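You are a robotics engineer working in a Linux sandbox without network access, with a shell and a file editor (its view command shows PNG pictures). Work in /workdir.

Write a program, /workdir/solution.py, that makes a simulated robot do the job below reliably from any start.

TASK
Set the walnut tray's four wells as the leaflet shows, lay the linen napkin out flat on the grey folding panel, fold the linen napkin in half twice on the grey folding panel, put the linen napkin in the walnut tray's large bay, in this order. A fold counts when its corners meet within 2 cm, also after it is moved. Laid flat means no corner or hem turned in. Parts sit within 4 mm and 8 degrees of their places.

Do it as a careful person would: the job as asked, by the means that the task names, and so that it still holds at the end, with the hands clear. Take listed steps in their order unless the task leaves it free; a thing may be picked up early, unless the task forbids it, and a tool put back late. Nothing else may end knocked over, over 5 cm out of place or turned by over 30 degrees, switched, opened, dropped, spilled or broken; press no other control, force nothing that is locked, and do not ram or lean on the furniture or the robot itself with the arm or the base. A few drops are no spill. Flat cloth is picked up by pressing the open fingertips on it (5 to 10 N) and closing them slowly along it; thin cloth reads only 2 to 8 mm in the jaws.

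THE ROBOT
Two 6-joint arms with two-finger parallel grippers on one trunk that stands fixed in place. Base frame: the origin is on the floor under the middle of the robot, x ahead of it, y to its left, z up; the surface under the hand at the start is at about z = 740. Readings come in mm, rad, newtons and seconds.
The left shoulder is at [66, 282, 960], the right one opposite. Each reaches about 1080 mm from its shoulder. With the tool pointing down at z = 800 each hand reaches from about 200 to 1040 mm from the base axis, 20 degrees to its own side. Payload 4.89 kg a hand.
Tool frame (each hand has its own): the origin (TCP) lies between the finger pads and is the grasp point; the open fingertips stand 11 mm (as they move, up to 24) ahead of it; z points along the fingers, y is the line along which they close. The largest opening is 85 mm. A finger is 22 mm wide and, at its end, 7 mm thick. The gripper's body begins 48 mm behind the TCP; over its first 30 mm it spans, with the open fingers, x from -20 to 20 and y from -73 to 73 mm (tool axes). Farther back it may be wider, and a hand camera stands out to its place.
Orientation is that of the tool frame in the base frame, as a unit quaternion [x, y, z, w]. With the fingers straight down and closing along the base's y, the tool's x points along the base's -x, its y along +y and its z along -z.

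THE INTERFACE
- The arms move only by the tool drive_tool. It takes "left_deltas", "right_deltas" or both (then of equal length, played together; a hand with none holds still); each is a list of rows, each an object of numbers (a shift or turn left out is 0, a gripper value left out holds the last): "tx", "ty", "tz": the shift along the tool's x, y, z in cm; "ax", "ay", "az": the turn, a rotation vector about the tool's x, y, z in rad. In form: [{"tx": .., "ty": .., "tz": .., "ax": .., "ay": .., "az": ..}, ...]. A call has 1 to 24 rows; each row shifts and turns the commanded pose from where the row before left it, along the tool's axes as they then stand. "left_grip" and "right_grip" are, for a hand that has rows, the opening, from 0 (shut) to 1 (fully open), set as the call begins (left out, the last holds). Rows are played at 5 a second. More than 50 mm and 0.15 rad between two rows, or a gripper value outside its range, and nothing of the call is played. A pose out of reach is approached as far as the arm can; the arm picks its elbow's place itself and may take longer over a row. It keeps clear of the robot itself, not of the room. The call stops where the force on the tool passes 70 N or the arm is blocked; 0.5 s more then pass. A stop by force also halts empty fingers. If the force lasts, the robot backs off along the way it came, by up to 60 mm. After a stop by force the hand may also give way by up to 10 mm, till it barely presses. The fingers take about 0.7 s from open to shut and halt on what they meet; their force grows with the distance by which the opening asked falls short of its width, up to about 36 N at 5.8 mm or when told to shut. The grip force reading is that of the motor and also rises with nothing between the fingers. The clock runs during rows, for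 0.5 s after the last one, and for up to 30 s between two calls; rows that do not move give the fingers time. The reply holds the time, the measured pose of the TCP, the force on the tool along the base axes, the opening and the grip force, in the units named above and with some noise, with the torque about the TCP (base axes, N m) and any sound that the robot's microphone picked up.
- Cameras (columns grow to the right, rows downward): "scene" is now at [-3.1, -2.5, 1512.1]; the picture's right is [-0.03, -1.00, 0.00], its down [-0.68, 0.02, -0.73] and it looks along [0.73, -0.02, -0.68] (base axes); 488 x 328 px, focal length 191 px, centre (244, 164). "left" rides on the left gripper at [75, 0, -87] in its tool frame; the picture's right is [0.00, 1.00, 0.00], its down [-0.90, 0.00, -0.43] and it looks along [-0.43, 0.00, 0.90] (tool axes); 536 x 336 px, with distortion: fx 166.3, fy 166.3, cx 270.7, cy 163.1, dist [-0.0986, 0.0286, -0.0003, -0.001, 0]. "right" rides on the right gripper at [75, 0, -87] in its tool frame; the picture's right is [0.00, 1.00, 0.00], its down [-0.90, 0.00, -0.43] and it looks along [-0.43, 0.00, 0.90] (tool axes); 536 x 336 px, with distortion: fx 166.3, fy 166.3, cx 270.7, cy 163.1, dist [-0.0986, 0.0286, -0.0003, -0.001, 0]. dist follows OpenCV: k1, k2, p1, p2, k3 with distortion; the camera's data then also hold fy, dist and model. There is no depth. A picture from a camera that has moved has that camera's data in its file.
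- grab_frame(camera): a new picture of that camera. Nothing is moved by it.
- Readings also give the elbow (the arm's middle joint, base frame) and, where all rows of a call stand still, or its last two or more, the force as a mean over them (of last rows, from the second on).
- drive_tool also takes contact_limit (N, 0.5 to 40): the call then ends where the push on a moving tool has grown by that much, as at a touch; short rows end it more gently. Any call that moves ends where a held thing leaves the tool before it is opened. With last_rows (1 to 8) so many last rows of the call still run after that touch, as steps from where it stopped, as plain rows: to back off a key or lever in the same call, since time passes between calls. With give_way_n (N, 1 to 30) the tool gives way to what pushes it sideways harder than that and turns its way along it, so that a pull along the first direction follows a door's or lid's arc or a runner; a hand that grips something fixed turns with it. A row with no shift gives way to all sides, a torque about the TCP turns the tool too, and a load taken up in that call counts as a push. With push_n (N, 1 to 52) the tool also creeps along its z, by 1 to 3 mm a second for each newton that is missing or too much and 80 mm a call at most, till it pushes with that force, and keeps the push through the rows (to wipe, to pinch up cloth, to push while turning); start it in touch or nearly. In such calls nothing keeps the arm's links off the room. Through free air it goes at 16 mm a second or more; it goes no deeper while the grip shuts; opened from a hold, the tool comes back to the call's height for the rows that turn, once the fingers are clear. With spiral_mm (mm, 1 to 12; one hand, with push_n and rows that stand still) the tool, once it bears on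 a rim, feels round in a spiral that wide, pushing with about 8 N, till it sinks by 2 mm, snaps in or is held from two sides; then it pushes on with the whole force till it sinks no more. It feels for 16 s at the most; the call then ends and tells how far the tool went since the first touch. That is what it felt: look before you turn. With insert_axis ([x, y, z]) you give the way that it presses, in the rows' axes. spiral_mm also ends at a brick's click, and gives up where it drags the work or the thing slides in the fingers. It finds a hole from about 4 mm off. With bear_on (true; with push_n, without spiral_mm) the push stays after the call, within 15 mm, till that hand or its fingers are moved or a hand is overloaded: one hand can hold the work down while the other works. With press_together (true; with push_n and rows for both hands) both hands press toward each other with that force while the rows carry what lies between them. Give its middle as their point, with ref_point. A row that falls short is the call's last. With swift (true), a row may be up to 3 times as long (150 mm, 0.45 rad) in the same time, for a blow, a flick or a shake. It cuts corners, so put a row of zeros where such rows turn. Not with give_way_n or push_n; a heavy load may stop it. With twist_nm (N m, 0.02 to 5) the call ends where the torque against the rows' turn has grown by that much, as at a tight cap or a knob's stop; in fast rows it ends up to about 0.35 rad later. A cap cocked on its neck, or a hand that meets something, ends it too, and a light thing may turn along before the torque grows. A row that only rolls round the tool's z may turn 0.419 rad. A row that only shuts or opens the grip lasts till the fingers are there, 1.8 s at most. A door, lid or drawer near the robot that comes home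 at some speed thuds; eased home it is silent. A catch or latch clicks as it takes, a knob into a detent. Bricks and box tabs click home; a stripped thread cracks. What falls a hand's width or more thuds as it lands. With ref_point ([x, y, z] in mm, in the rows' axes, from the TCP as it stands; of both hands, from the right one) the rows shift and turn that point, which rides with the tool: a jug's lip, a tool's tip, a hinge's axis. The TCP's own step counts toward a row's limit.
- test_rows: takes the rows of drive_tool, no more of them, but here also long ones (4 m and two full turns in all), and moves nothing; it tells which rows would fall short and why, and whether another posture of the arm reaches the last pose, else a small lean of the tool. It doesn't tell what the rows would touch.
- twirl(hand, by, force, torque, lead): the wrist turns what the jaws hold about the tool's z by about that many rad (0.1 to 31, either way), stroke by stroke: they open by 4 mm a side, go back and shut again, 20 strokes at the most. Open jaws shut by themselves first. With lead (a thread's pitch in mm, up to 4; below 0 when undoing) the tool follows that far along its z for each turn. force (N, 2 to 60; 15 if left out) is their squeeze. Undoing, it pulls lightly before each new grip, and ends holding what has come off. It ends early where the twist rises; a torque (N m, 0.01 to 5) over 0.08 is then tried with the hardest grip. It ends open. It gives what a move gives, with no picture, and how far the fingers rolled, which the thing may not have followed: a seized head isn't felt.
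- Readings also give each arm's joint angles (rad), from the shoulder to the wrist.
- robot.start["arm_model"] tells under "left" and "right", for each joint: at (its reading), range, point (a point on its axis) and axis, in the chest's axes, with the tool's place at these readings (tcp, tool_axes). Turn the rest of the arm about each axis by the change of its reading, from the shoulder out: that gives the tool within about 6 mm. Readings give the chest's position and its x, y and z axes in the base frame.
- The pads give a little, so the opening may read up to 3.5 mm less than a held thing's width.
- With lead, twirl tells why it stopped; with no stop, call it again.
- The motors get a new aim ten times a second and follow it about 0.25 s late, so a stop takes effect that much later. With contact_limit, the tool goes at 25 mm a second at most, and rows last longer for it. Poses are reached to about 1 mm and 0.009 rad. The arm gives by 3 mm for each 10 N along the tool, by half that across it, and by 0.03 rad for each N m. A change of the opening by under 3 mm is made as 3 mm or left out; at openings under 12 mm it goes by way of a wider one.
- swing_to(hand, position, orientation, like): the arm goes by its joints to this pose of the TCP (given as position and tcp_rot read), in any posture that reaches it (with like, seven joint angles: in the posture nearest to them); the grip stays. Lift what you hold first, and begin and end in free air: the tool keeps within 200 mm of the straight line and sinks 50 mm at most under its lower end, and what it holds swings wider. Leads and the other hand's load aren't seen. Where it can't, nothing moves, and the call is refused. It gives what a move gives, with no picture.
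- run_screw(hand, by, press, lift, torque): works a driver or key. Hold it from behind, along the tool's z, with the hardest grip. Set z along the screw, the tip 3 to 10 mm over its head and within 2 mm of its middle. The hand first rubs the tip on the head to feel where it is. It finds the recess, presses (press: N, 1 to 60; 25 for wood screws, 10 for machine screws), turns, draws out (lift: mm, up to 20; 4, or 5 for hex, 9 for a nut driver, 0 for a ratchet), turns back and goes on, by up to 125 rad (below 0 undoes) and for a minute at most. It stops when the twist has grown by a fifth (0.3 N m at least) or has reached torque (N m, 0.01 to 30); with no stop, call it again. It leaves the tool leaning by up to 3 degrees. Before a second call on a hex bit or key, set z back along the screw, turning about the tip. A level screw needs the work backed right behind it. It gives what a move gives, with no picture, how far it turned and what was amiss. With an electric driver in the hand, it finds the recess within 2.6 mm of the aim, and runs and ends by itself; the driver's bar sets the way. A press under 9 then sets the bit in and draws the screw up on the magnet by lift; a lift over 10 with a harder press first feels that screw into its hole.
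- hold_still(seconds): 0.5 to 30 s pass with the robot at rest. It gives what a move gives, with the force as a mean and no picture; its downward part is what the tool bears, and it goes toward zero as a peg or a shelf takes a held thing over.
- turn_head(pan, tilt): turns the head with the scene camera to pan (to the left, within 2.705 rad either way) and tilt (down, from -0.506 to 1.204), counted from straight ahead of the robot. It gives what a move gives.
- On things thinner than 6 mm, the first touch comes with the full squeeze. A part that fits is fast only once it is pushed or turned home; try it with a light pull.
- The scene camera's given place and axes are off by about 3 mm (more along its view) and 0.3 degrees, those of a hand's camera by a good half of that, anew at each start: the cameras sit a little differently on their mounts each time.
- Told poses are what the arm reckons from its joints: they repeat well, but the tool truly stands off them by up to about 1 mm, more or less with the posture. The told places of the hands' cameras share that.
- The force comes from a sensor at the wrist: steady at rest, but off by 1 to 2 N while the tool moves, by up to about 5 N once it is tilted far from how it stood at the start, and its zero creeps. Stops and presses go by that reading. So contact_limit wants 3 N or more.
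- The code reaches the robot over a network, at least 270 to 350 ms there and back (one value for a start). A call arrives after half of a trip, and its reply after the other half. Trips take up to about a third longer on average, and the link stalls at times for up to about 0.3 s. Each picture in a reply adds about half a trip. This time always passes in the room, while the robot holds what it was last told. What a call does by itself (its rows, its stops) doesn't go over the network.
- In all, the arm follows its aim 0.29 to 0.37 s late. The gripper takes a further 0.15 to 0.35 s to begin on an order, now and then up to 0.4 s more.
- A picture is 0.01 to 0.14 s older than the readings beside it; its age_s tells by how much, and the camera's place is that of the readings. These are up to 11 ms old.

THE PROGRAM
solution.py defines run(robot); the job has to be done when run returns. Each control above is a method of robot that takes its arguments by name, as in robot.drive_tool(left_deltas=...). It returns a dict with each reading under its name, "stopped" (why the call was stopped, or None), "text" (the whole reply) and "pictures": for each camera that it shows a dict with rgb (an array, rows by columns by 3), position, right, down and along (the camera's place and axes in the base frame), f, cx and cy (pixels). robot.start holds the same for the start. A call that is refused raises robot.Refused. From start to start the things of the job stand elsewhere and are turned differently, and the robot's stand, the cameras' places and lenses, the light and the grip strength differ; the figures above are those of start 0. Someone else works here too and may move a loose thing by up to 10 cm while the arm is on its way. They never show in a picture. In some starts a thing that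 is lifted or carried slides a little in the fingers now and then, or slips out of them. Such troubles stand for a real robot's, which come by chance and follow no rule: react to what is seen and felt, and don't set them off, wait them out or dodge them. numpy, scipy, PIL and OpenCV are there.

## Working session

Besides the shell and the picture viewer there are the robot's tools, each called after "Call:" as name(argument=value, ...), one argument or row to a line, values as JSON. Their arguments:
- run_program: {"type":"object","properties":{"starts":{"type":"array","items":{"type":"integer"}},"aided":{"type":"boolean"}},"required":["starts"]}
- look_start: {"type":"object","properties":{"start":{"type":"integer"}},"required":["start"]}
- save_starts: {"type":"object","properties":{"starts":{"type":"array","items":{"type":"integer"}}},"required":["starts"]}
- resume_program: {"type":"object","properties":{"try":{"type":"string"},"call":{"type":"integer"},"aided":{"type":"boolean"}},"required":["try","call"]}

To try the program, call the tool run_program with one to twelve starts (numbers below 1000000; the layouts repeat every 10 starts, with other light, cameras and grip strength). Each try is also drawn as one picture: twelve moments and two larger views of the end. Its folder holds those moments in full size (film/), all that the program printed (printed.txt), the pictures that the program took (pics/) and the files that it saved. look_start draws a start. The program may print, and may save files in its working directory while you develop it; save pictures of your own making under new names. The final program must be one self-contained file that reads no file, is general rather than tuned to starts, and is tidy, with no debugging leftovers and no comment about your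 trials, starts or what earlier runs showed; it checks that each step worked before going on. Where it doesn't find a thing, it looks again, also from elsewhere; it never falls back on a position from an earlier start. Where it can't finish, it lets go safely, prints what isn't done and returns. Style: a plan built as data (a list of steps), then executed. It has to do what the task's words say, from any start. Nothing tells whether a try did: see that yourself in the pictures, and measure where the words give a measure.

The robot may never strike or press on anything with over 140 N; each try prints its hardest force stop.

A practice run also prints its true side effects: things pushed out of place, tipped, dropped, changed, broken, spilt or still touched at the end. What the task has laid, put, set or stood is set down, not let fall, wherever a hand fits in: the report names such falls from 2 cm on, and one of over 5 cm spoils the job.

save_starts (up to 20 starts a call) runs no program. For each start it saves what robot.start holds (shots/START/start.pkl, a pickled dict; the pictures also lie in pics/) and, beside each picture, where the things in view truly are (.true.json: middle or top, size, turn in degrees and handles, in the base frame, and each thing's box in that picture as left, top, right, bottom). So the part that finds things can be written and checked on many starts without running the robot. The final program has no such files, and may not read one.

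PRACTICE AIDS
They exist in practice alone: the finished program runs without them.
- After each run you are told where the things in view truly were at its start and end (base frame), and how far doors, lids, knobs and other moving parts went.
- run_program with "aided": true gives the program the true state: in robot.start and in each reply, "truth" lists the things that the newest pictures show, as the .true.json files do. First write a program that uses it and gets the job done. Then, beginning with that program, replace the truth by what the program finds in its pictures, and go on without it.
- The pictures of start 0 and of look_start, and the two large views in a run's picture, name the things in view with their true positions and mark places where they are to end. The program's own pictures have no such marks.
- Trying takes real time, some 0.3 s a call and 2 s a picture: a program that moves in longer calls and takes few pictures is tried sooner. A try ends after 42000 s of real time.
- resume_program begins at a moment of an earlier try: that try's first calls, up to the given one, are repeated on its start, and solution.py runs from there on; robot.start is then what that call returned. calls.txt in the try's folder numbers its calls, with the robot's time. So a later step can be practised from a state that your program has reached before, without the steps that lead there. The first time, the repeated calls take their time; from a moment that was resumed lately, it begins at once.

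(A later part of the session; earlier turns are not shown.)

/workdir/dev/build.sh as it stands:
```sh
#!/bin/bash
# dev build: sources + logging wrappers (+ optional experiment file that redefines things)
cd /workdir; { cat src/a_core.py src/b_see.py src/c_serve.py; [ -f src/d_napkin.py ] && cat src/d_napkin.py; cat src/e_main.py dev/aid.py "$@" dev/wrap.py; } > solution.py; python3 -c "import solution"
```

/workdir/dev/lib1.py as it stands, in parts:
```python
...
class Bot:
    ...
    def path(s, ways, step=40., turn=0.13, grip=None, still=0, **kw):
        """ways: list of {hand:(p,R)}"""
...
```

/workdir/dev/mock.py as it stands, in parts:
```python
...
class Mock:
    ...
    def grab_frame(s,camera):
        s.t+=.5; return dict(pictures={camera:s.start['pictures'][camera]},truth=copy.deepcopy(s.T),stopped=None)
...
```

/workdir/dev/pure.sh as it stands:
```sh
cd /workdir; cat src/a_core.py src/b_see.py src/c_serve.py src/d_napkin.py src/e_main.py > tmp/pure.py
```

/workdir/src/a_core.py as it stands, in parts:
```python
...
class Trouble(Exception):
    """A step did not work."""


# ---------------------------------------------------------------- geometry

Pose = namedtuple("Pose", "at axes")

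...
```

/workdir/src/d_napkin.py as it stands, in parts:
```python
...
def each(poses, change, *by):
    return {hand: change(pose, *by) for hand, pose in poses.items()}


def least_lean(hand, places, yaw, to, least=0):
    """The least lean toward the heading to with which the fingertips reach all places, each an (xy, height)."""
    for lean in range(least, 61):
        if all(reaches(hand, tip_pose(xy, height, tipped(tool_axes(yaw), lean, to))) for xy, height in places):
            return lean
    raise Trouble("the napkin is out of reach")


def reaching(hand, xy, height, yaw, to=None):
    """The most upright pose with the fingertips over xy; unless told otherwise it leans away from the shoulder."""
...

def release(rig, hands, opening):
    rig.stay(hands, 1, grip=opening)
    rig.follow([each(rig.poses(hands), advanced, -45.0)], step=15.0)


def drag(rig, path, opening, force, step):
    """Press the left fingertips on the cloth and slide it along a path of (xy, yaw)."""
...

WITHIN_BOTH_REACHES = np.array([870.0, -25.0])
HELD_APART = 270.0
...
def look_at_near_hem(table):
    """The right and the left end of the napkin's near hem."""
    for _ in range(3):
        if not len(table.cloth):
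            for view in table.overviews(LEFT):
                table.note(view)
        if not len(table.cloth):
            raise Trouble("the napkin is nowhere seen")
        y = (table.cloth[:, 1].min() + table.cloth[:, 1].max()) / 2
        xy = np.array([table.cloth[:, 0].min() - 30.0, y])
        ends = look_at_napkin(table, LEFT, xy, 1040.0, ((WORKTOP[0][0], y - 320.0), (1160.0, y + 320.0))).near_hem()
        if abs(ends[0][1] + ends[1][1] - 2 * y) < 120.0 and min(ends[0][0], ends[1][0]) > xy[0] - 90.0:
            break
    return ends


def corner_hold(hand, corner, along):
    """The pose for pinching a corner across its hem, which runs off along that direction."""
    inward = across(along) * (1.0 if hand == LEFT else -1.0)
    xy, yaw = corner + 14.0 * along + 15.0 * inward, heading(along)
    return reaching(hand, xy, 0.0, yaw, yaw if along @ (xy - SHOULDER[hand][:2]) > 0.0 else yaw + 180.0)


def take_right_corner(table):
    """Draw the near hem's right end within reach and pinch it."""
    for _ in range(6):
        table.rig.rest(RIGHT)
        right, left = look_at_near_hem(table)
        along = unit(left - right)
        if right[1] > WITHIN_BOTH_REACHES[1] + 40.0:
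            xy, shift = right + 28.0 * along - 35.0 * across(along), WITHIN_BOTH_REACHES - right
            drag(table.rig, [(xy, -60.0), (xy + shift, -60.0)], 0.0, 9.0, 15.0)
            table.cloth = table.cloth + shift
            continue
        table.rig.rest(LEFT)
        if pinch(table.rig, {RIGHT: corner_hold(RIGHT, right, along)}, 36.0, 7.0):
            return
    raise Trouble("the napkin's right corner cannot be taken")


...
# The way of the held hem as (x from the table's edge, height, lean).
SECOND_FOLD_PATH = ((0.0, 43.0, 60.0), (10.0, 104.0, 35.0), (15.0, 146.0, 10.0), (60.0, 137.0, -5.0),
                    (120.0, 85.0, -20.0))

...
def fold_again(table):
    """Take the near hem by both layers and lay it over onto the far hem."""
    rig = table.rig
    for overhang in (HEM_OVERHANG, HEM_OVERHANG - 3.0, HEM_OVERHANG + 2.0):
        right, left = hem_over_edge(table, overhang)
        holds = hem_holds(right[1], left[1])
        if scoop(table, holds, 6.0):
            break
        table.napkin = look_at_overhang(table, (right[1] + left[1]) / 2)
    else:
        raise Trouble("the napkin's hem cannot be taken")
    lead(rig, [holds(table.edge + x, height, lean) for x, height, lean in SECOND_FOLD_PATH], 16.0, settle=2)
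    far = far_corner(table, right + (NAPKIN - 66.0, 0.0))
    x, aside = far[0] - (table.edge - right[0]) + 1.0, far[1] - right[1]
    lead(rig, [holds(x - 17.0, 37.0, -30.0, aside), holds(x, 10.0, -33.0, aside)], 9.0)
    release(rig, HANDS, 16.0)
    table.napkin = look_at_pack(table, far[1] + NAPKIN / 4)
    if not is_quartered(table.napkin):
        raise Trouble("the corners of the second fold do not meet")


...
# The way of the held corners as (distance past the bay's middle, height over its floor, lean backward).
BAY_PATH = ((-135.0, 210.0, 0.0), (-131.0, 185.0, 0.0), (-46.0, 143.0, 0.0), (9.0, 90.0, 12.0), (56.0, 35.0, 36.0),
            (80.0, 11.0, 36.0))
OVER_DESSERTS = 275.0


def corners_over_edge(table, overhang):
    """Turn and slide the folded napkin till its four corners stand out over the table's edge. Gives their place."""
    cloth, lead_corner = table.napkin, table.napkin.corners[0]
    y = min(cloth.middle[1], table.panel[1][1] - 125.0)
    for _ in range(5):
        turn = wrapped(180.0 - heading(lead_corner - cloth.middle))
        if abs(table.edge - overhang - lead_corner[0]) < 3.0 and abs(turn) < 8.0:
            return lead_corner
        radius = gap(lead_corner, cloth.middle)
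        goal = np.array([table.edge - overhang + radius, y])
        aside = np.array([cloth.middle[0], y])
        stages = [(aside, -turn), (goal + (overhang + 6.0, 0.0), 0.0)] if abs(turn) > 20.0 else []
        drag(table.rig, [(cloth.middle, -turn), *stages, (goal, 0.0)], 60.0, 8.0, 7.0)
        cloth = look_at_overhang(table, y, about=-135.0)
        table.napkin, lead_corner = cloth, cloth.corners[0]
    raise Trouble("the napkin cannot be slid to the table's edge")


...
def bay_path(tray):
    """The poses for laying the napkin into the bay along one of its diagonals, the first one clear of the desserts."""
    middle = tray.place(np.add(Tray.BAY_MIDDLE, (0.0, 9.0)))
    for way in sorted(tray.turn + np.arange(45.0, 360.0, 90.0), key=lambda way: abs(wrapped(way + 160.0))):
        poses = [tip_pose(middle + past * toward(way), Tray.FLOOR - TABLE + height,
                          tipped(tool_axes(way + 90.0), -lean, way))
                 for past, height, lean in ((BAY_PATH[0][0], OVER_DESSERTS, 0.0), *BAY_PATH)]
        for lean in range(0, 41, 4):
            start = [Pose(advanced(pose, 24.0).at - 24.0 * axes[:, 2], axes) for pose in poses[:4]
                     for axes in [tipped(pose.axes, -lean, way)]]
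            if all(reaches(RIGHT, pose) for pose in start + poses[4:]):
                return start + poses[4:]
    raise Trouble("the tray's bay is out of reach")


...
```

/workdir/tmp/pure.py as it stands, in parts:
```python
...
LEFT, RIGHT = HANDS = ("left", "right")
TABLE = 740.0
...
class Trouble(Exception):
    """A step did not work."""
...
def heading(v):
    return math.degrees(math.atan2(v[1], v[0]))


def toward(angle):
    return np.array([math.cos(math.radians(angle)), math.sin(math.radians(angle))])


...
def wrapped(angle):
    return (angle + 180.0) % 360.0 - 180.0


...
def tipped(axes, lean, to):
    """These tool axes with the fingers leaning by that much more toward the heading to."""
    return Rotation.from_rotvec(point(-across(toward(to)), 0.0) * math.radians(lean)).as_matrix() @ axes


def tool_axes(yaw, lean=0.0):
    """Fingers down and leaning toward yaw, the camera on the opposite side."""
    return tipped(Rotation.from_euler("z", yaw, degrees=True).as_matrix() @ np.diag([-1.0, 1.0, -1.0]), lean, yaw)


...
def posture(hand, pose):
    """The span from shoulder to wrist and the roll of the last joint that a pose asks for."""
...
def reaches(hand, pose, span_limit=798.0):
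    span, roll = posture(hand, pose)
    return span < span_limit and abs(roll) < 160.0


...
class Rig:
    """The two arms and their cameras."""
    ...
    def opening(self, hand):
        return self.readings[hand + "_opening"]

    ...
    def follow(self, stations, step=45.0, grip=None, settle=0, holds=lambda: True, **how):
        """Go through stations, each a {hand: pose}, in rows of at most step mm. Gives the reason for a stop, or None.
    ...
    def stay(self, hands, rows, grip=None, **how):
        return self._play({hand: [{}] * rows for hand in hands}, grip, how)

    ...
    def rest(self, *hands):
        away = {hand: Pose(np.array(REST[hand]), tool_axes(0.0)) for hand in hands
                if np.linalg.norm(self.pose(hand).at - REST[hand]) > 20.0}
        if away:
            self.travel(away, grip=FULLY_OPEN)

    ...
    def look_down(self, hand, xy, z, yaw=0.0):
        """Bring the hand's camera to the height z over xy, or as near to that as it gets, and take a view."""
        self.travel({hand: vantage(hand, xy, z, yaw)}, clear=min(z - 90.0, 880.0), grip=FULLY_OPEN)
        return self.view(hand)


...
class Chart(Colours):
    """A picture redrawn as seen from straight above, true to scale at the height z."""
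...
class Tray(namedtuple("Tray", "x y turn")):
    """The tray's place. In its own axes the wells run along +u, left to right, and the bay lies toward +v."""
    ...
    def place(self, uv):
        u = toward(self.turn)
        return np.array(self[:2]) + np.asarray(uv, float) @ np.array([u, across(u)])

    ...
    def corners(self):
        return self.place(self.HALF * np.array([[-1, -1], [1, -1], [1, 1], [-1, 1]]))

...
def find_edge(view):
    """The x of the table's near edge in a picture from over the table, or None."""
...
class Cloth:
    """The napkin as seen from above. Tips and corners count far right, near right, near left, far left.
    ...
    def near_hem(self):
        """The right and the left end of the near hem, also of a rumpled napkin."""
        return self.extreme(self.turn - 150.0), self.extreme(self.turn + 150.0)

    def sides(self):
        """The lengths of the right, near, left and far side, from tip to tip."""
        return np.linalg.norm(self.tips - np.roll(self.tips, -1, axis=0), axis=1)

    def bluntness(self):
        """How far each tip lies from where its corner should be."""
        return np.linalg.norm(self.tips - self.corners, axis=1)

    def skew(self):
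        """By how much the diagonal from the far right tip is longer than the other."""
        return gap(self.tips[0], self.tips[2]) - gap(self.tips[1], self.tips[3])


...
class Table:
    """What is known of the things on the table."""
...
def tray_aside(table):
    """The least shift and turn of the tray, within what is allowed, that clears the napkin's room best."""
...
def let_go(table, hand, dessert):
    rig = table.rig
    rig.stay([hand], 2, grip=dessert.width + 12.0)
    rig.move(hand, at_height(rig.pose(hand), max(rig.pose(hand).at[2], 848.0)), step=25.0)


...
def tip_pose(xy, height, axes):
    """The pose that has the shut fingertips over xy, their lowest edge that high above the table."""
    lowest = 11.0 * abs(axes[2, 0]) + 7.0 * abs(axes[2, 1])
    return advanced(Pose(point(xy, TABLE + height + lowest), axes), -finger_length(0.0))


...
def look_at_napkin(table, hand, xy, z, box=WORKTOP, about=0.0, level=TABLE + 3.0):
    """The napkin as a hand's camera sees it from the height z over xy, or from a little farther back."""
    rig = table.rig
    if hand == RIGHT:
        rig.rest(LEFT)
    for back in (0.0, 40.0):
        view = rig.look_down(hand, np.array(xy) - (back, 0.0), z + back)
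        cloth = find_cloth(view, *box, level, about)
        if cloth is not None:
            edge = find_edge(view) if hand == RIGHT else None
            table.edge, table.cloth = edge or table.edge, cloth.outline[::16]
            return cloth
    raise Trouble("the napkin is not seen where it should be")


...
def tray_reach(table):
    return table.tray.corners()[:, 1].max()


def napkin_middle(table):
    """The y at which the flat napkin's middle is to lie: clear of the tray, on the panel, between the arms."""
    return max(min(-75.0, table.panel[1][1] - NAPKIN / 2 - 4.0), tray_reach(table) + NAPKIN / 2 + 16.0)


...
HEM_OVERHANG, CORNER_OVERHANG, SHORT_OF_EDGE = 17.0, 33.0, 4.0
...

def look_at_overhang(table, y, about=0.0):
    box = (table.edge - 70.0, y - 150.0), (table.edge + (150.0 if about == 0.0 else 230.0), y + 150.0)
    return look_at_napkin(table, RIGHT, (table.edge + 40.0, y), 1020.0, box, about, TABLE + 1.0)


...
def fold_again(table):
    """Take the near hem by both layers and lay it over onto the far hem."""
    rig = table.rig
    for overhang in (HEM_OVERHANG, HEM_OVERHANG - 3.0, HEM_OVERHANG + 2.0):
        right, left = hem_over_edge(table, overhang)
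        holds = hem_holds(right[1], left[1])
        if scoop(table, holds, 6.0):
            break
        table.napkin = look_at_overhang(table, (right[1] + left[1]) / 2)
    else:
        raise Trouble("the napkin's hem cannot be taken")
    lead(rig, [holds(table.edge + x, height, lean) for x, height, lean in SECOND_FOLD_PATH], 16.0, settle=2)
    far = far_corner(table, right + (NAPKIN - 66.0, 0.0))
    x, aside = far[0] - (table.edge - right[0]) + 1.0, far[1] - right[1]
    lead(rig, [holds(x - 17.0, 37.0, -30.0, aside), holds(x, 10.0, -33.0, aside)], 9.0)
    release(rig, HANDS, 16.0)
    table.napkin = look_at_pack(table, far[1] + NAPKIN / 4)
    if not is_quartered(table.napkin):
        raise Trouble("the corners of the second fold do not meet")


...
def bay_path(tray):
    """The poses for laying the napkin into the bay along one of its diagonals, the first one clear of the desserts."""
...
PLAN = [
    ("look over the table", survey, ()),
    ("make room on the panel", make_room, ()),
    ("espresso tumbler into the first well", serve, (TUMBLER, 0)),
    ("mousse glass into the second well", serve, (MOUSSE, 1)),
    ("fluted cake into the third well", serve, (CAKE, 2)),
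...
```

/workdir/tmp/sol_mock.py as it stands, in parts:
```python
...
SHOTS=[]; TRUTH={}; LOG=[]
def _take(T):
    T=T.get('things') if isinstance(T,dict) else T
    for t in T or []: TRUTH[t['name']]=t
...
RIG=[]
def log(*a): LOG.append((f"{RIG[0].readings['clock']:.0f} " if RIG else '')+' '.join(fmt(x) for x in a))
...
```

```bash
cd /workdir && python3 - <<'E'
p='/workdir/src/d_napkin.py'; s=open(p).read()
s=s.replace('''            edge = find_edge(view) if hand == RIGHT else None
            table.edge, table.cloth = edge or table.edge, cloth.outline[::16]
''','''            table.cloth = cloth.outline[::16]
''')
s=s.replace("(table.edge - right[0]) + 1.0","(table.edge - right[0]) - 2.0")
s=s.replace('''def look_at_overhang(''','''def seek_edge(table):
    near = table.panel[0][0]
    table.rig.rest(LEFT)
    for y in (-90.0, -200.0, 20.0):
        table.edge = find_edge(table.rig.look_down(RIGHT, np.array([near, y]), 1020.0))
        if table.edge is not None and table.edge < near:
            return
    raise Trouble("the table's edge is not seen")


def look_at_overhang(''')
s=s.replace('''    rig = table.rig
    for overhang in (HEM_OVERHANG,''','''    rig = table.rig
    seek_edge(table)
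    for overhang in (HEM_OVERHANG,''')
open(p,'w').write(s)
E
dev/pure.sh
cat > dev/napmock.py <<'E'
"""reach check of the napkin stage with a scripted napkin"""
import sys; sys.path[:0]=['/workdir/tmp','/workdir/dev']
import pure as P, mock, numpy as np, cv2
def poly(K,about=0.):
    K=np.array(K,float); lo=K.min(0)-20; hi=K.max(0)+20
    ch=P.Chart.__new__(P.Chart); ch.cell=1.; ch.xy=np.stack(np.meshgrid(np.arange(lo[0],hi[0]),np.arange(lo[1],hi[1]),indexing='ij'),-1)
    m=np.zeros(ch.xy.shape[:2],np.uint8); cv2.fillPoly(m,[np.round(K-lo)[:,::-1].astype(np.int32)],1); return P.Cloth(ch,m>0,about)
def rect(x0,x1,y0,y1,sh=0): return np.array([[x1,y0-sh],[x0,y0],[x0,y1],[x1,y1-sh]],float)
for n in [int(a) for a in sys.argv[1:]] or range(10):
    m=mock.Mock(n,vars(P)); rig=P.Rig(m); t=P.Table(rig); T={x['name']:x for x in m.T}
    tr=T['walnut tray']; t.tray=t.tray_at_first=P.Tray(*tr['centre'][:2],tr['yaw']); c=np.array(T['grey folding panel']['top'][:2]); t.panel=(c-210,c+210)
    t.tray=P.tray_aside(t); K0=np.array(T['linen napkin']['own_corners'])[:,:2]; t.cloth=K0
    y=P.napkin_middle(t); cr=min(max(-10,P.tray_reach(t)+255),t.panel[1][1]-20); ys=min(cr-72,t.panel[1][1]-125)
    K1=np.array([[983,105],[891,-36],[826,273],[989,355.]]); K2=np.array([[957,-106],[879,-234],[787,51],[957,142.]])+(0,y+75)
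    bay=t.tray.place(P.Tray.BAY_MIDDLE); f=lambda dx:np.array([[547+dx,ys],[657+dx,ys+110],[767+dx,ys],[657+dx,ys-110]])
    seq=[K0,K1,K2,rect(630,936,y-153,y+153,13),rect(630,936,y-153,y+153,13),rect(630,936,y-153,y+153),rect(630,942,cr-146,cr+8),rect(567,730,cr-146,cr+8),rect(563,730,cr-146,cr+8),rect(655,812,cr-150,cr+6),f(5),f(0),t.tray.place(rect(-80,80,-42,118))]
    def look(table,hand,xy,z,box=None,about=0.,level=0):
        if hand==P.RIGHT: rig.rest(P.LEFT)
        rig.look_down(hand,np.array(xy),z); c=poly(seq.pop(0),about); table.cloth=c.outline[::16]; return c
    P.look_at_napkin=look; P.find_edge=lambda v:580.; P.Table.tray_stands=lambda s,v:True
    leans=[]; ll=P.__dict__.setdefault('_ll',P.least_lean)
    def least(*a):
        r=ll(*a); leans.append(f'{a[0][0]}{r}'); return r
    P.least_lean=least
    print('L',n,'tray',np.round(t.tray),'corner',t.tray.corners()[np.argmax(t.tray.corners()[:,1])].round(),'y',round(y),'crease',round(cr),'left',t.panel[1][1])
    for step in (P.lay_out,P.fold_once,P.fold_again,P.put_in_bay):
        try: step(t)
        except P.Trouble as e: print('  TROUBLE',step.__name__,e)
        if n in(0,7): print('   ',step.__name__,round(m.t),*leans); leans.clear()
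    bp=P.bay_path(t.tray); print('    go',round(P.wrapped(P.heading(bp[-1].at-bp[1].at))), 'rel',round(P.wrapped(P.heading(bp[-1].at-bp[1].at)-t.tray.turn)),'start lean',round(np.degrees(np.arccos(-bp[0].axes[2,2]))))
E
python3 dev/napmock.py
```

```text
L 0 tray [ 814. -429.   92.] corner [ 963. -296.] y -75 crease -10 left 110.0
  TROUBLE lay_out the napkin is out of reach
    lay_out 25 l0 l12Traceback (most recent call last):
  File "/workdir/dev/napmock.py", line 27, in <module>
    try: step(t)
         ~~~~^^^
  File "/workdir/tmp/pure.py", line 1269, in fold_once
    near, far = cloth.tips[[1, 2]].mean(axis=0), cloth.tips[[0, 3]].mean(axis=0)
                ^^^^^^^^^^
AttributeError: 'NoneType' object has no attribute 'tips'
```

```bash
cd /workdir && grep -h UNREACH runs/035_*/log.txt | sed 's/^[0-9]* //' | head; python3 - <<'E'
import sys; sys.path.insert(0,'tmp')
from pure import *
for xy in ((903,-19),(880,-19),(880,-60),(860,-40)):
    print(xy,[ (l,round(posture(RIGHT,tip_pose(np.array(xy,float),0,tool_axes(102,l)))[0]),round(posture(RIGHT,tip_pose(np.array(xy,float),40,tool_axes(102,l)))[0])) for l in range(0,61,10)])
    print('   fwd',[ (l,round(posture(RIGHT,tip_pose(np.array(xy,float),0,tipped(tool_axes(102),l,12)))[0])) for l in range(0,31,5)])
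E
grep -h 'pinch 36' runs/03[1235]_*/log.txt | awk '{print $5}' | tr -d '()' | sort -n | awk '{a[NR]=$1} END{print NR,a[1],a[2],a[int(NR/2)],a[NR-1],a[NR]}'
```

```text
UNREACHABLE right (902.8 -19.2) 0 101.9
UNREACHABLE right (901.6 -14.1) 0 102.6
UNREACHABLE right (902.8 -19.2) 0 101.9
(903, -19) [(0, 825, 828), (10, 815, 818), (20, 808, 810), (30, 802, 804), (40, 800, 800), (50, 800, 799), (60, 803, 802)]
   fwd [(0, 825), (5, 802), (10, 780), (15, 760), (20, 741), (25, 723), (30, 708)]
(880, -19) [(0, 804, 808), (10, 794, 797), (20, 786, 788), (30, 780, 782), (40, 777, 778), (50, 777, 777), (60, 781, 779)]
   fwd [(0, 804), (5, 781), (10, 760), (15, 739), (20, 720), (25, 702), (30, 687)]
(880, -60) [(0, 787, 790), (10, 778, 782), (20, 772, 775), (30, 768, 771), (40, 767, 769), (50, 769, 769), (60, 775, 774)]
   fwd [(0, 787), (5, 764), (10, 742), (15, 721), (20, 701), (25, 684), (30, 668)]
(860, -40) [(0, 777, 780), (10, 767, 770), (20, 759, 762), (30, 754, 757), (40, 752, 753), (50, 753, 753), (60, 758, 756)]
   fwd [(0, 777), (5, 754), (10, 732), (15, 711), (20, 692), (25, 675), (30, 659)]
88 1.4 1.4 2.0 7.7 7.7
```

```bash
cd /workdir && python3 - <<'E'
p='/workdir/src/d_napkin.py'; s=open(p).read()
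s=s.replace('''    raise Trouble("the napkin is out of reach")


def reaching''','''    raise OutOfReach("the napkin is out of reach")


def reaching''')
s=s.replace('''        if right[1] > WITHIN_BOTH_REACHES[1] + 40.0:
            xy, shift''','''        try:
            hold = corner_hold(RIGHT, right, along)
        except OutOfReach:
            xy, shift''')
s=s.replace("{RIGHT: corner_hold(RIGHT, right, along)}, 36.0","{RIGHT: hold}, 36.0")
s=s.replace("np.array([870.0, -25.0])","np.array([865.0, -50.0])")
open(p,'w').write(s)
p='/workdir/src/a_core.py'; s=open(p).read()
s=s.replace('''    """A step did not work."""
''','''    """A step did not work."""


class OutOfReach(Trouble):
    """No pose of the arm gets there."""
''')
open(p,'w').write(s)
E
dev/pure.sh; sed -i 's/\[891,-36\]/[891,-66]/' dev/napmock.py; python3 dev/napmock.py
```

```text
L 0 tray [ 814. -429.   92.] corner [ 963. -296.] y -75 crease -10 left 110.0Traceback (most recent call last):
  File "/workdir/dev/napmock.py", line 27, in <module>
    try: step(t)
         ~~~~^^^
  File "/workdir/tmp/pure.py", line 1240, in lay_out
    take_left_corner(table)
    ~~~~~~~~~~~~~~~~^^^^^^^
  File "/workdir/tmp/pure.py", line 1184, in take_left_corner
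    _, left = look_at_near_hem(table)
              ~~~~~~~~~~~~~~~~^^^^^^^
  File "/workdir/tmp/pure.py", line 1143, in look_at_near_hem
    ends = look_at_napkin(table, LEFT, xy, 1040.0, ((WORKTOP[0][0], y - 320.0), (1160.0, y + 320.0))).near_hem()
           ~~~~~~~~~~~~~~^^^^^^^^^^^^^^^^^^^^^^^^^^^^^^^^^^^^^^^^^^^^^^^^^^^^^^^^^^^^^^^^^^^^^^^^^^^^
  File "/workdir/dev/napmock.py", line 19, in look
    rig.look_down(hand,np.array(xy),z); c=poly(seq.pop(0),about); table.cloth=c.outline[::16]; return c
                                               ~~~~~~~^^^
IndexError: pop from empty list
```

```bash
cd /workdir && python3 - <<'E'
p='/workdir/src/d_napkin.py'; s=open(p).read()
s=s.replace('''        if abs(ends[0][1] + ends[1][1] - 2 * y) < 120.0 and min(ends[0][0], ends[1][0]) > xy[0] - 90.0:''','''        if all(abs(end[1] - y) < 240.0 and end[0] > xy[0] - 90.0 for end in ends):''')
open(p,'w').write(s)
E
dev/pure.sh; python3 dev/napmock.py
```

```text
L 0 tray [ 814. -429.   92.] corner [ 963. -296.] y -75 crease -10 left 110.0
    lay_out 118 l0 l14 r21 r0 l0 l0 r0 l24 r16 l44 r33 l40 r30 l16 r8 l0 r0 l0 r0 l0 r0 l0 r0 l0 r0 l0 r0 l0 r0 l6 r0
    fold_once 150 l10 r17
  !!reach call 90 left [790. -11. 796.] [813. -77.]
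  !!reach call 91 left [803. -11. 776.] [833. -77.]
  !!reach call 92 left [809.  -7. 785.] [838. -78.]
  !!reach call 93 left [826.   6. 845.] [856. -79.]
  !!reach call 94 left [805.  42. 889.] [816. -71.]
  !!reach call 95 right [ 827. -153.  846.] [840.  85.]
  !!reach call 96 right [ 821. -147.  884.] [828.  77.]
    fold_again 226 l0 l0 l0 l0
  TROUBLE put_in_bay the napkin is out of reach
    put_in_bay 229
    go -133 rel 135 start lean 0
L 1 tray [ 846. -487.  -73.] corner [ 956. -320.] y -148 crease -10 left 10.0
  !!reach call 75 left [790. -11. 796.] [813. -77.]
  !!reach call 76 left [803. -11. 776.] [833. -77.]
  !!reach call 77 left [809.  -7. 785.] [838. -78.]
  !!reach call 78 left [826.   6. 845.] [856. -79.]
  !!reach call 79 left [805.  42. 889.] [816. -71.]
  !!reach call 80 right [ 827. -153.  846.] [840.  85.]
  !!reach call 81 right [ 821. -147.  884.] [828.  77.]
  TROUBLE put_in_bay the napkin is out of reach
    go -118 rel -45 start lean 24
L 2 tray [ 864. -489.  172.] corner [ 759. -319.] y -147 crease -10 left 10.0
  !!reach call 75 left [790. -11. 796.] [813. -77.]
  !!reach call 76 left [803. -11. 776.] [833. -77.]
  !!reach call 77 left [809.  -7. 785.] [838. -78.]
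  !!reach call 78 left [826.   6. 845.] [856. -79.]
  !!reach call 79 left [805.  42. 889.] [816. -71.]
  !!reach call 80 right [ 827. -153.  846.] [840.  85.]
  !!reach call 81 right [ 821. -147.  884.] [828.  77.]
  TROUBLE put_in_bay the napkin is out of reach
    go -143 rel 45 start lean 20
L 3 tray [ 772. -417. -165.] corner [ 856. -235.] y -63 crease 20 left 110.0
  !!reach call 76 left [799.  19. 783.] [816. -79.]
  !!reach call 77 left [803.  19. 776.] [823. -79.]
  !!reach call 78 left [809.  23. 785.] [828. -80.]
  !!reach call 79 left [826.  36. 845.] [847. -81.]
  !!reach call 81 right [ 827. -123.  846.] [847.  84.]
  !!reach call 82 right [ 821. -117.  884.] [836.  76.]
  TROUBLE put_in_bay the napkin is out of reach
    go -120 rel 45 start lean 0
L 4 tray [ 831. -428.  103.] corner [ 952. -269.] y -75 crease -10 left 110.0
  !!reach call 90 left [790. -11. 796.] [813. -77.]
  !!reach call 91 left [803. -11. 776.] [833. -77.]
  !!reach call 92 left [809.  -7. 785.] [838. -78.]
  !!reach call 93 left [826.   6. 845.] [856. -79.]
  !!reach call 94 left [805.  42. 889.] [816. -71.]
  !!reach call 95 right [ 827. -153.  846.] [840.  85.]
  !!reach call 96 right [ 821. -147.  884.] [828.  77.]
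  TROUBLE put_in_bay the napkin is out of reach
    go -122 rel 135 start lean 0
L 5 tray [ 811. -616.  164.] corner [ 730. -433.] y -150 crease -10 left 10.0
  !!reach call 89 left [790. -11. 796.] [813. -77.]
  !!reach call 90 left [803. -11. 776.] [833. -77.]
  !!reach call 91 left [809.  -7. 785.] [838. -78.]
  !!reach call 92 left [826.   6. 845.] [856. -79.]
  !!reach call 93 left [805.  42. 889.] [816. -71.]
  !!reach call 94 right [ 827. -153.  846.] [840.  85.]
  !!reach call 95 right [ 821. -147.  884.] [828.  77.]
  TROUBLE put_in_bay the napkin is out of reach
    go -151 rel 45 start lean 12
L 6 tray [ 848. -474.  -95.] corner [ 706. -333.] y -150 crease -10 left 10.0
  !!reach call 75 left [790. -11. 796.] [813. -77.]
  !!reach call 76 left [803. -11. 776.] [833. -77.]
  !!reach call 77 left [809.  -7. 785.] [838. -78.]
  !!reach call 78 left [826.   6. 845.] [856. -79.]
  !!reach call 79 left [805.  42. 889.] [816. -71.]
  !!reach call 80 right [ 827. -153.  846.] [840.  85.]
  !!reach call 81 right [ 821. -147.  884.] [828.  77.]
  TROUBLE put_in_bay the napkin is out of reach
    go -140 rel -45 start lean 28
L 7 tray [ 810. -479.  -66.] corner [ 899. -299.] y -127 crease -10 left 10.0
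    lay_out 91 r12 r0 l0 l0 r0 l29 r13 l52 r31 l47 r27 l21 r5 l5 r0 l0 r0 l0 r0 l0 r0 l0 r0 l0 r0 l0 r0
    fold_once 122 l10 r17
  !!reach call 75 left [790. -11. 796.] [813. -77.]
  !!reach call 76 left [803. -11. 776.] [833. -77.]
  !!reach call 77 left [809.  -7. 785.] [838. -78.]
  !!reach call 78 left [826.   6. 845.] [856. -79.]
  !!reach call 79 left [805.  42. 889.] [816. -71.]
  !!reach call 80 right [ 827. -153.  846.] [840.  85.]
  !!reach call 81 right [ 821. -147.  884.] [828.  77.]
    fold_again 198 l0 l0 l0 l0
  TROUBLE put_in_bay the napkin is out of reach
    put_in_bay 201
    go 159 rel -135 start lean 20
L 8 tray [ 816. -458.  109.] corner [ 920. -287.] y -75 crease -10 left 160.0
  !!reach call 77 left [790. -11. 796.] [813. -77.]
  !!reach call 78 left [803. -11. 776.] [833. -77.]
  !!reach call 79 left [809.  -7. 785.] [838. -78.]
  !!reach call 80 left [826.   6. 845.] [856. -79.]
  !!reach call 81 left [805.  42. 889.] [816. -71.]
  !!reach call 82 right [ 827. -153.  846.] [840.  85.]
  !!reach call 83 right [ 821. -147.  884.] [828.  77.]
  TROUBLE put_in_bay the napkin is out of reach
    go -116 rel 135 start lean 0
L 9 tray [ 842. -484.  113.] corner [ 934. -306.] y -75 crease -10 left 160.0
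  !!reach call 90 left [790. -11. 796.] [813. -77.]
  !!reach call 91 left [803. -11. 776.] [833. -77.]
  !!reach call 92 left [809.  -7. 785.] [838. -78.]
  !!reach call 93 left [826.   6. 845.] [856. -79.]
  !!reach call 94 left [805.  42. 889.] [816. -71.]
  !!reach call 95 right [ 827. -153.  846.] [840.  85.]
  !!reach call 96 right [ 821. -147.  884.] [828.  77.]
  TROUBLE put_in_bay the napkin is out of reach
    go 158 rel 45 start lean 8
```

```bash
cd /workdir && python3 - <<'E'
p='/workdir/src/d_napkin.py'; s=open(p).read()
s=s.replace('''def release(rig, hands, opening):
    rig.stay(hands, 1, grip=opening)
    rig.follow([each(rig.poses(hands), advanced, -45.0)], step=15.0)
''','''def release(rig, hands, opening, back=45.0):
    rig.stay(hands, 1, grip=opening)
    rig.follow([each(rig.poses(hands), advanced, -back)], step=15.0)
''')
s=s.replace("release(rig, HANDS, 16.0)","release(rig, HANDS, 16.0, back=25.0)")
s=s.replace('''((0.0, 43.0, 60.0), (10.0, 104.0, 35.0), (15.0, 146.0, 10.0), (60.0, 137.0, -5.0),
                    (120.0, 85.0, -20.0))''','''((0.0, 43.0, 60.0), (8.0, 110.0, 35.0), (5.0, 170.0, 10.0), (35.0, 140.0, -5.0),
                    (92.0, 85.0, -20.0))''')
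s=s.replace("NAPKIN - 66.0","NAPKIN - 92.0")
s=s.replace('''        stages = [(aside, -turn), (goal + (overhang + 6.0, 0.0), 0.0)] if abs(turn) > 20.0 else []
        drag(table.rig, [(cloth.middle, -turn), *stages, (goal, 0.0)], 60.0, 8.0, 7.0)''','''        stages = [(aside, -30.0 - turn), (goal + (overhang + 6.0, 0.0), -30.0)] if abs(turn) > 20.0 else []
        drag(table.rig, [(cloth.middle, -30.0 - turn), *stages, (goal, -30.0)], 60.0, 8.0, 7.0)''')
a=s.index("        poses = [tip_pose(middle + past"); b=s.index('    raise Trouble("the tray\'s bay is out')
s=s[:a]+'''        for least in range(0, 37, 4):
            poses = [tip_pose(middle + past * toward(way), Tray.FLOOR - TABLE + height,
                              tipped(tool_axes(way + 90.0), -max(lean, least), way)) for past, height, lean in BAY_PATH]
            if all(reaches(RIGHT, pose) for pose in poses):
                return poses
'''+s[b:]
s=s.replace('''BAY_PATH = ((-135.0, 210.0, 0.0), (-131.0, 185.0, 0.0), (-46.0, 143.0, 0.0), (9.0, 90.0, 12.0), (56.0, 35.0, 36.0),
            (80.0, 11.0, 36.0))
OVER_DESSERTS = 275.0
''','''OVER_DESSERTS = 275.0
BAY_PATH = ((-135.0, OVER_DESSERTS, 0.0), (-135.0, 215.0, 0.0), (-131.0, 190.0, 0.0), (-46.0, 146.0, 0.0),
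            (9.0, 92.0, 12.0), (56.0, 36.0, 36.0), (80.0, 11.0, 36.0))
''')
open(p,'w').write(s)
E
dev/pure.sh; sed -i 's/rect(655,812/rect(627,784/' dev/napmock.py; python3 dev/napmock.py
```

```text
L 0 tray [ 814. -429.   92.] corner [ 963. -296.] y -75 crease -10 left 110.0
    lay_out 118 l0 l14 r21 r0 l0 l0 r0 l24 r16 l44 r33 l40 r30 l16 r8 l0 r0 l0 r0 l0 r0 l0 r0 l0 r0 l0 r0 l0 r0 l6 r0
    fold_once 150 l10 r17
  !!reach call 91 left [784.  -6. 786.] [814. -77.]
  !!reach call 92 left [790.  -2. 838.] [823. -78.]
  !!reach call 94 right [ 790. -149.  880.] [812.  85.]
    fold_again 225 l0 l0 l0 l0
    put_in_bay 304 l0 l0 l0 l0 l0 l0
    go -133 rel 135 start lean 0
L 1 tray [ 846. -487.  -73.] corner [ 956. -320.] y -148 crease -10 left 10.0
  !!reach call 76 left [784.  -6. 786.] [814. -77.]
  !!reach call 77 left [790.  -2. 838.] [823. -78.]
  !!reach call 79 right [ 790. -149.  880.] [812.  85.]
    go -118 rel -45 start lean 24
L 2 tray [ 864. -489.  172.] corner [ 759. -319.] y -147 crease -10 left 10.0
  !!reach call 76 left [784.  -6. 786.] [814. -77.]
  !!reach call 77 left [790.  -2. 838.] [823. -78.]
  !!reach call 79 right [ 790. -149.  880.] [812.  85.]
    go -143 rel 45 start lean 20
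L 3 tray [ 772. -417. -165.] corner [ 856. -235.] y -63 crease 20 left 110.0
  !!reach call 78 left [790.  28. 838.] [814. -80.]
  !!reach call 80 right [ 790. -119.  838.] [811.  83.]
    go -120 rel 45 start lean 0
L 4 tray [ 831. -428.  103.] corner [ 952. -269.] y -75 crease -10 left 110.0
  !!reach call 91 left [784.  -6. 786.] [814. -77.]
  !!reach call 92 left [790.  -2. 838.] [823. -78.]
  !!reach call 94 right [ 790. -149.  880.] [812.  85.]
    go -122 rel 135 start lean 0
L 5 tray [ 811. -616.  164.] corner [ 730. -433.] y -150 crease -10 left 10.0
  !!reach call 90 left [784.  -6. 786.] [814. -77.]
  !!reach call 91 left [790.  -2. 838.] [823. -78.]
  !!reach call 93 right [ 790. -149.  880.] [812.  85.]
    go -151 rel 45 start lean 12
L 6 tray [ 848. -474.  -95.] corner [ 706. -333.] y -150 crease -10 left 10.0
  !!reach call 76 left [784.  -6. 786.] [814. -77.]
  !!reach call 77 left [790.  -2. 838.] [823. -78.]
  !!reach call 79 right [ 790. -149.  880.] [812.  85.]
    go -140 rel -45 start lean 28
L 7 tray [ 810. -479.  -66.] corner [ 899. -299.] y -127 crease -10 left 10.0
    lay_out 91 r12 r0 l0 l0 r0 l29 r13 l52 r31 l47 r27 l21 r5 l5 r0 l0 r0 l0 r0 l0 r0 l0 r0 l0 r0 l0 r0
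    fold_once 122 l10 r17
  !!reach call 76 left [784.  -6. 786.] [814. -77.]
  !!reach call 77 left [790.  -2. 838.] [823. -78.]
  !!reach call 79 right [ 790. -149.  880.] [812.  85.]
    fold_again 196 l0 l0 l0 l0
    put_in_bay 279 l0 l0 l0 l0 l0 l0
    go 159 rel -135 start lean 20
L 8 tray [ 816. -458.  109.] corner [ 920. -287.] y -75 crease -10 left 160.0
  !!reach call 78 left [784.  -6. 786.] [814. -77.]
  !!reach call 79 left [790.  -2. 838.] [823. -78.]
  !!reach call 81 right [ 790. -149.  880.] [812.  85.]
    go -116 rel 135 start lean 0
L 9 tray [ 842. -484.  113.] corner [ 934. -306.] y -75 crease -10 left 160.0
  !!reach call 91 left [784.  -6. 786.] [814. -77.]
  !!reach call 92 left [790.  -2. 838.] [823. -78.]
  !!reach call 94 right [ 790. -149.  880.] [812.  85.]
    go 158 rel 45 start lean 8
```

```bash
cd /workdir && sed -i 's/holds(x - 17.0, 37.0, -30.0, aside), holds(x, 10.0, -33.0, aside)/holds(x - 17.0, 37.0, -29.0, aside), holds(x, 10.0, -31.0, aside)/' src/d_napkin.py && cat > dev/w1.py <<'E'

def _ints(a): return str(np.round(np.array(a,float)).astype(int).tolist()).replace(' ','')
def _K(): return np.array(TRUTH['linen napkin']['own_corners']) if 'linen napkin' in TRUTH else None
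def _true():
    K=_K()
    if K is None: return ''
    return f"T{_ints(K)} open {TRUTH['linen napkin']['lies_open']:.2f} top {TRUTH['linen napkin']['top_z']-740:.0f} d{_ints([np.linalg.norm(K[i]-K[j]) for i,j in((0,1),(1,2),(2,3),(3,0),(0,2),(1,3))])}"
def _peek(tag):
    if TRUTH:
        _take(RIG[0].robot.grab_frame(camera='scene').get('truth')); log(tag,_true())
_lan=look_at_napkin
def look_at_napkin(*a,**k):
    c=_lan(*a,**k); f=sys._getframe(1); n=f.f_code.co_name; SHOTS[-1]['tag']=n
    log(n,f.f_back.f_code.co_name,'hem' if 'hem' in n else 'tips',_ints(c.near_hem() if 'hem' in n else c.tips),*([] if 'hem' in n else ['cor',_ints(c.corners),'sides',_ints(c.sides()),'blunt',_ints(c.bluntness()),'skew',c.skew()]))
    if TRUTH: log('     ',_true())
    return c
def _checked(n):
    f=globals()[n]
    def w(*a,**k):
        r=f(*a,**k); log('CHECK',n,r); K=_K()
        if K is None or not FORCE or r: return r
        d=max(np.linalg.norm(K[0]-K[3]),np.linalg.norm(K[1]-K[2])) if n=='is_halved' else max(np.linalg.norm(p-q) for p in K for q in K)
        return d<45
    globals()[n]=w
FORCE=True
_checked('is_halved'); _checked('is_quartered')
def _after(n,peek=True):
    f=globals()[n]
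    def w(*a,**k):
        r=f(*a,**k); g=RIG[0]; log(n,'->',r,(g.opening(LEFT),g.opening(RIGHT)))
        if peek: _peek('     ')
        return r
    globals()[n]=w
_after('scoop'); _after('far_corner'); _after('lies_flat',False); _after('lies_in_bay',False); _after('find_edge',False)
def _step(name,f):
    def w(table,*a):
        log('==',name); f(table,*a)
    return w
PLAN[:]=[(n,_step(n,f),a) for n,f,a in PLAN]
E
dev/build.sh dev/w1.py && python3 dev/mock.py 0 1 2>&1 | tail -5
```

```text
0 calls 50 t 86
1 calls 71 t 137
```

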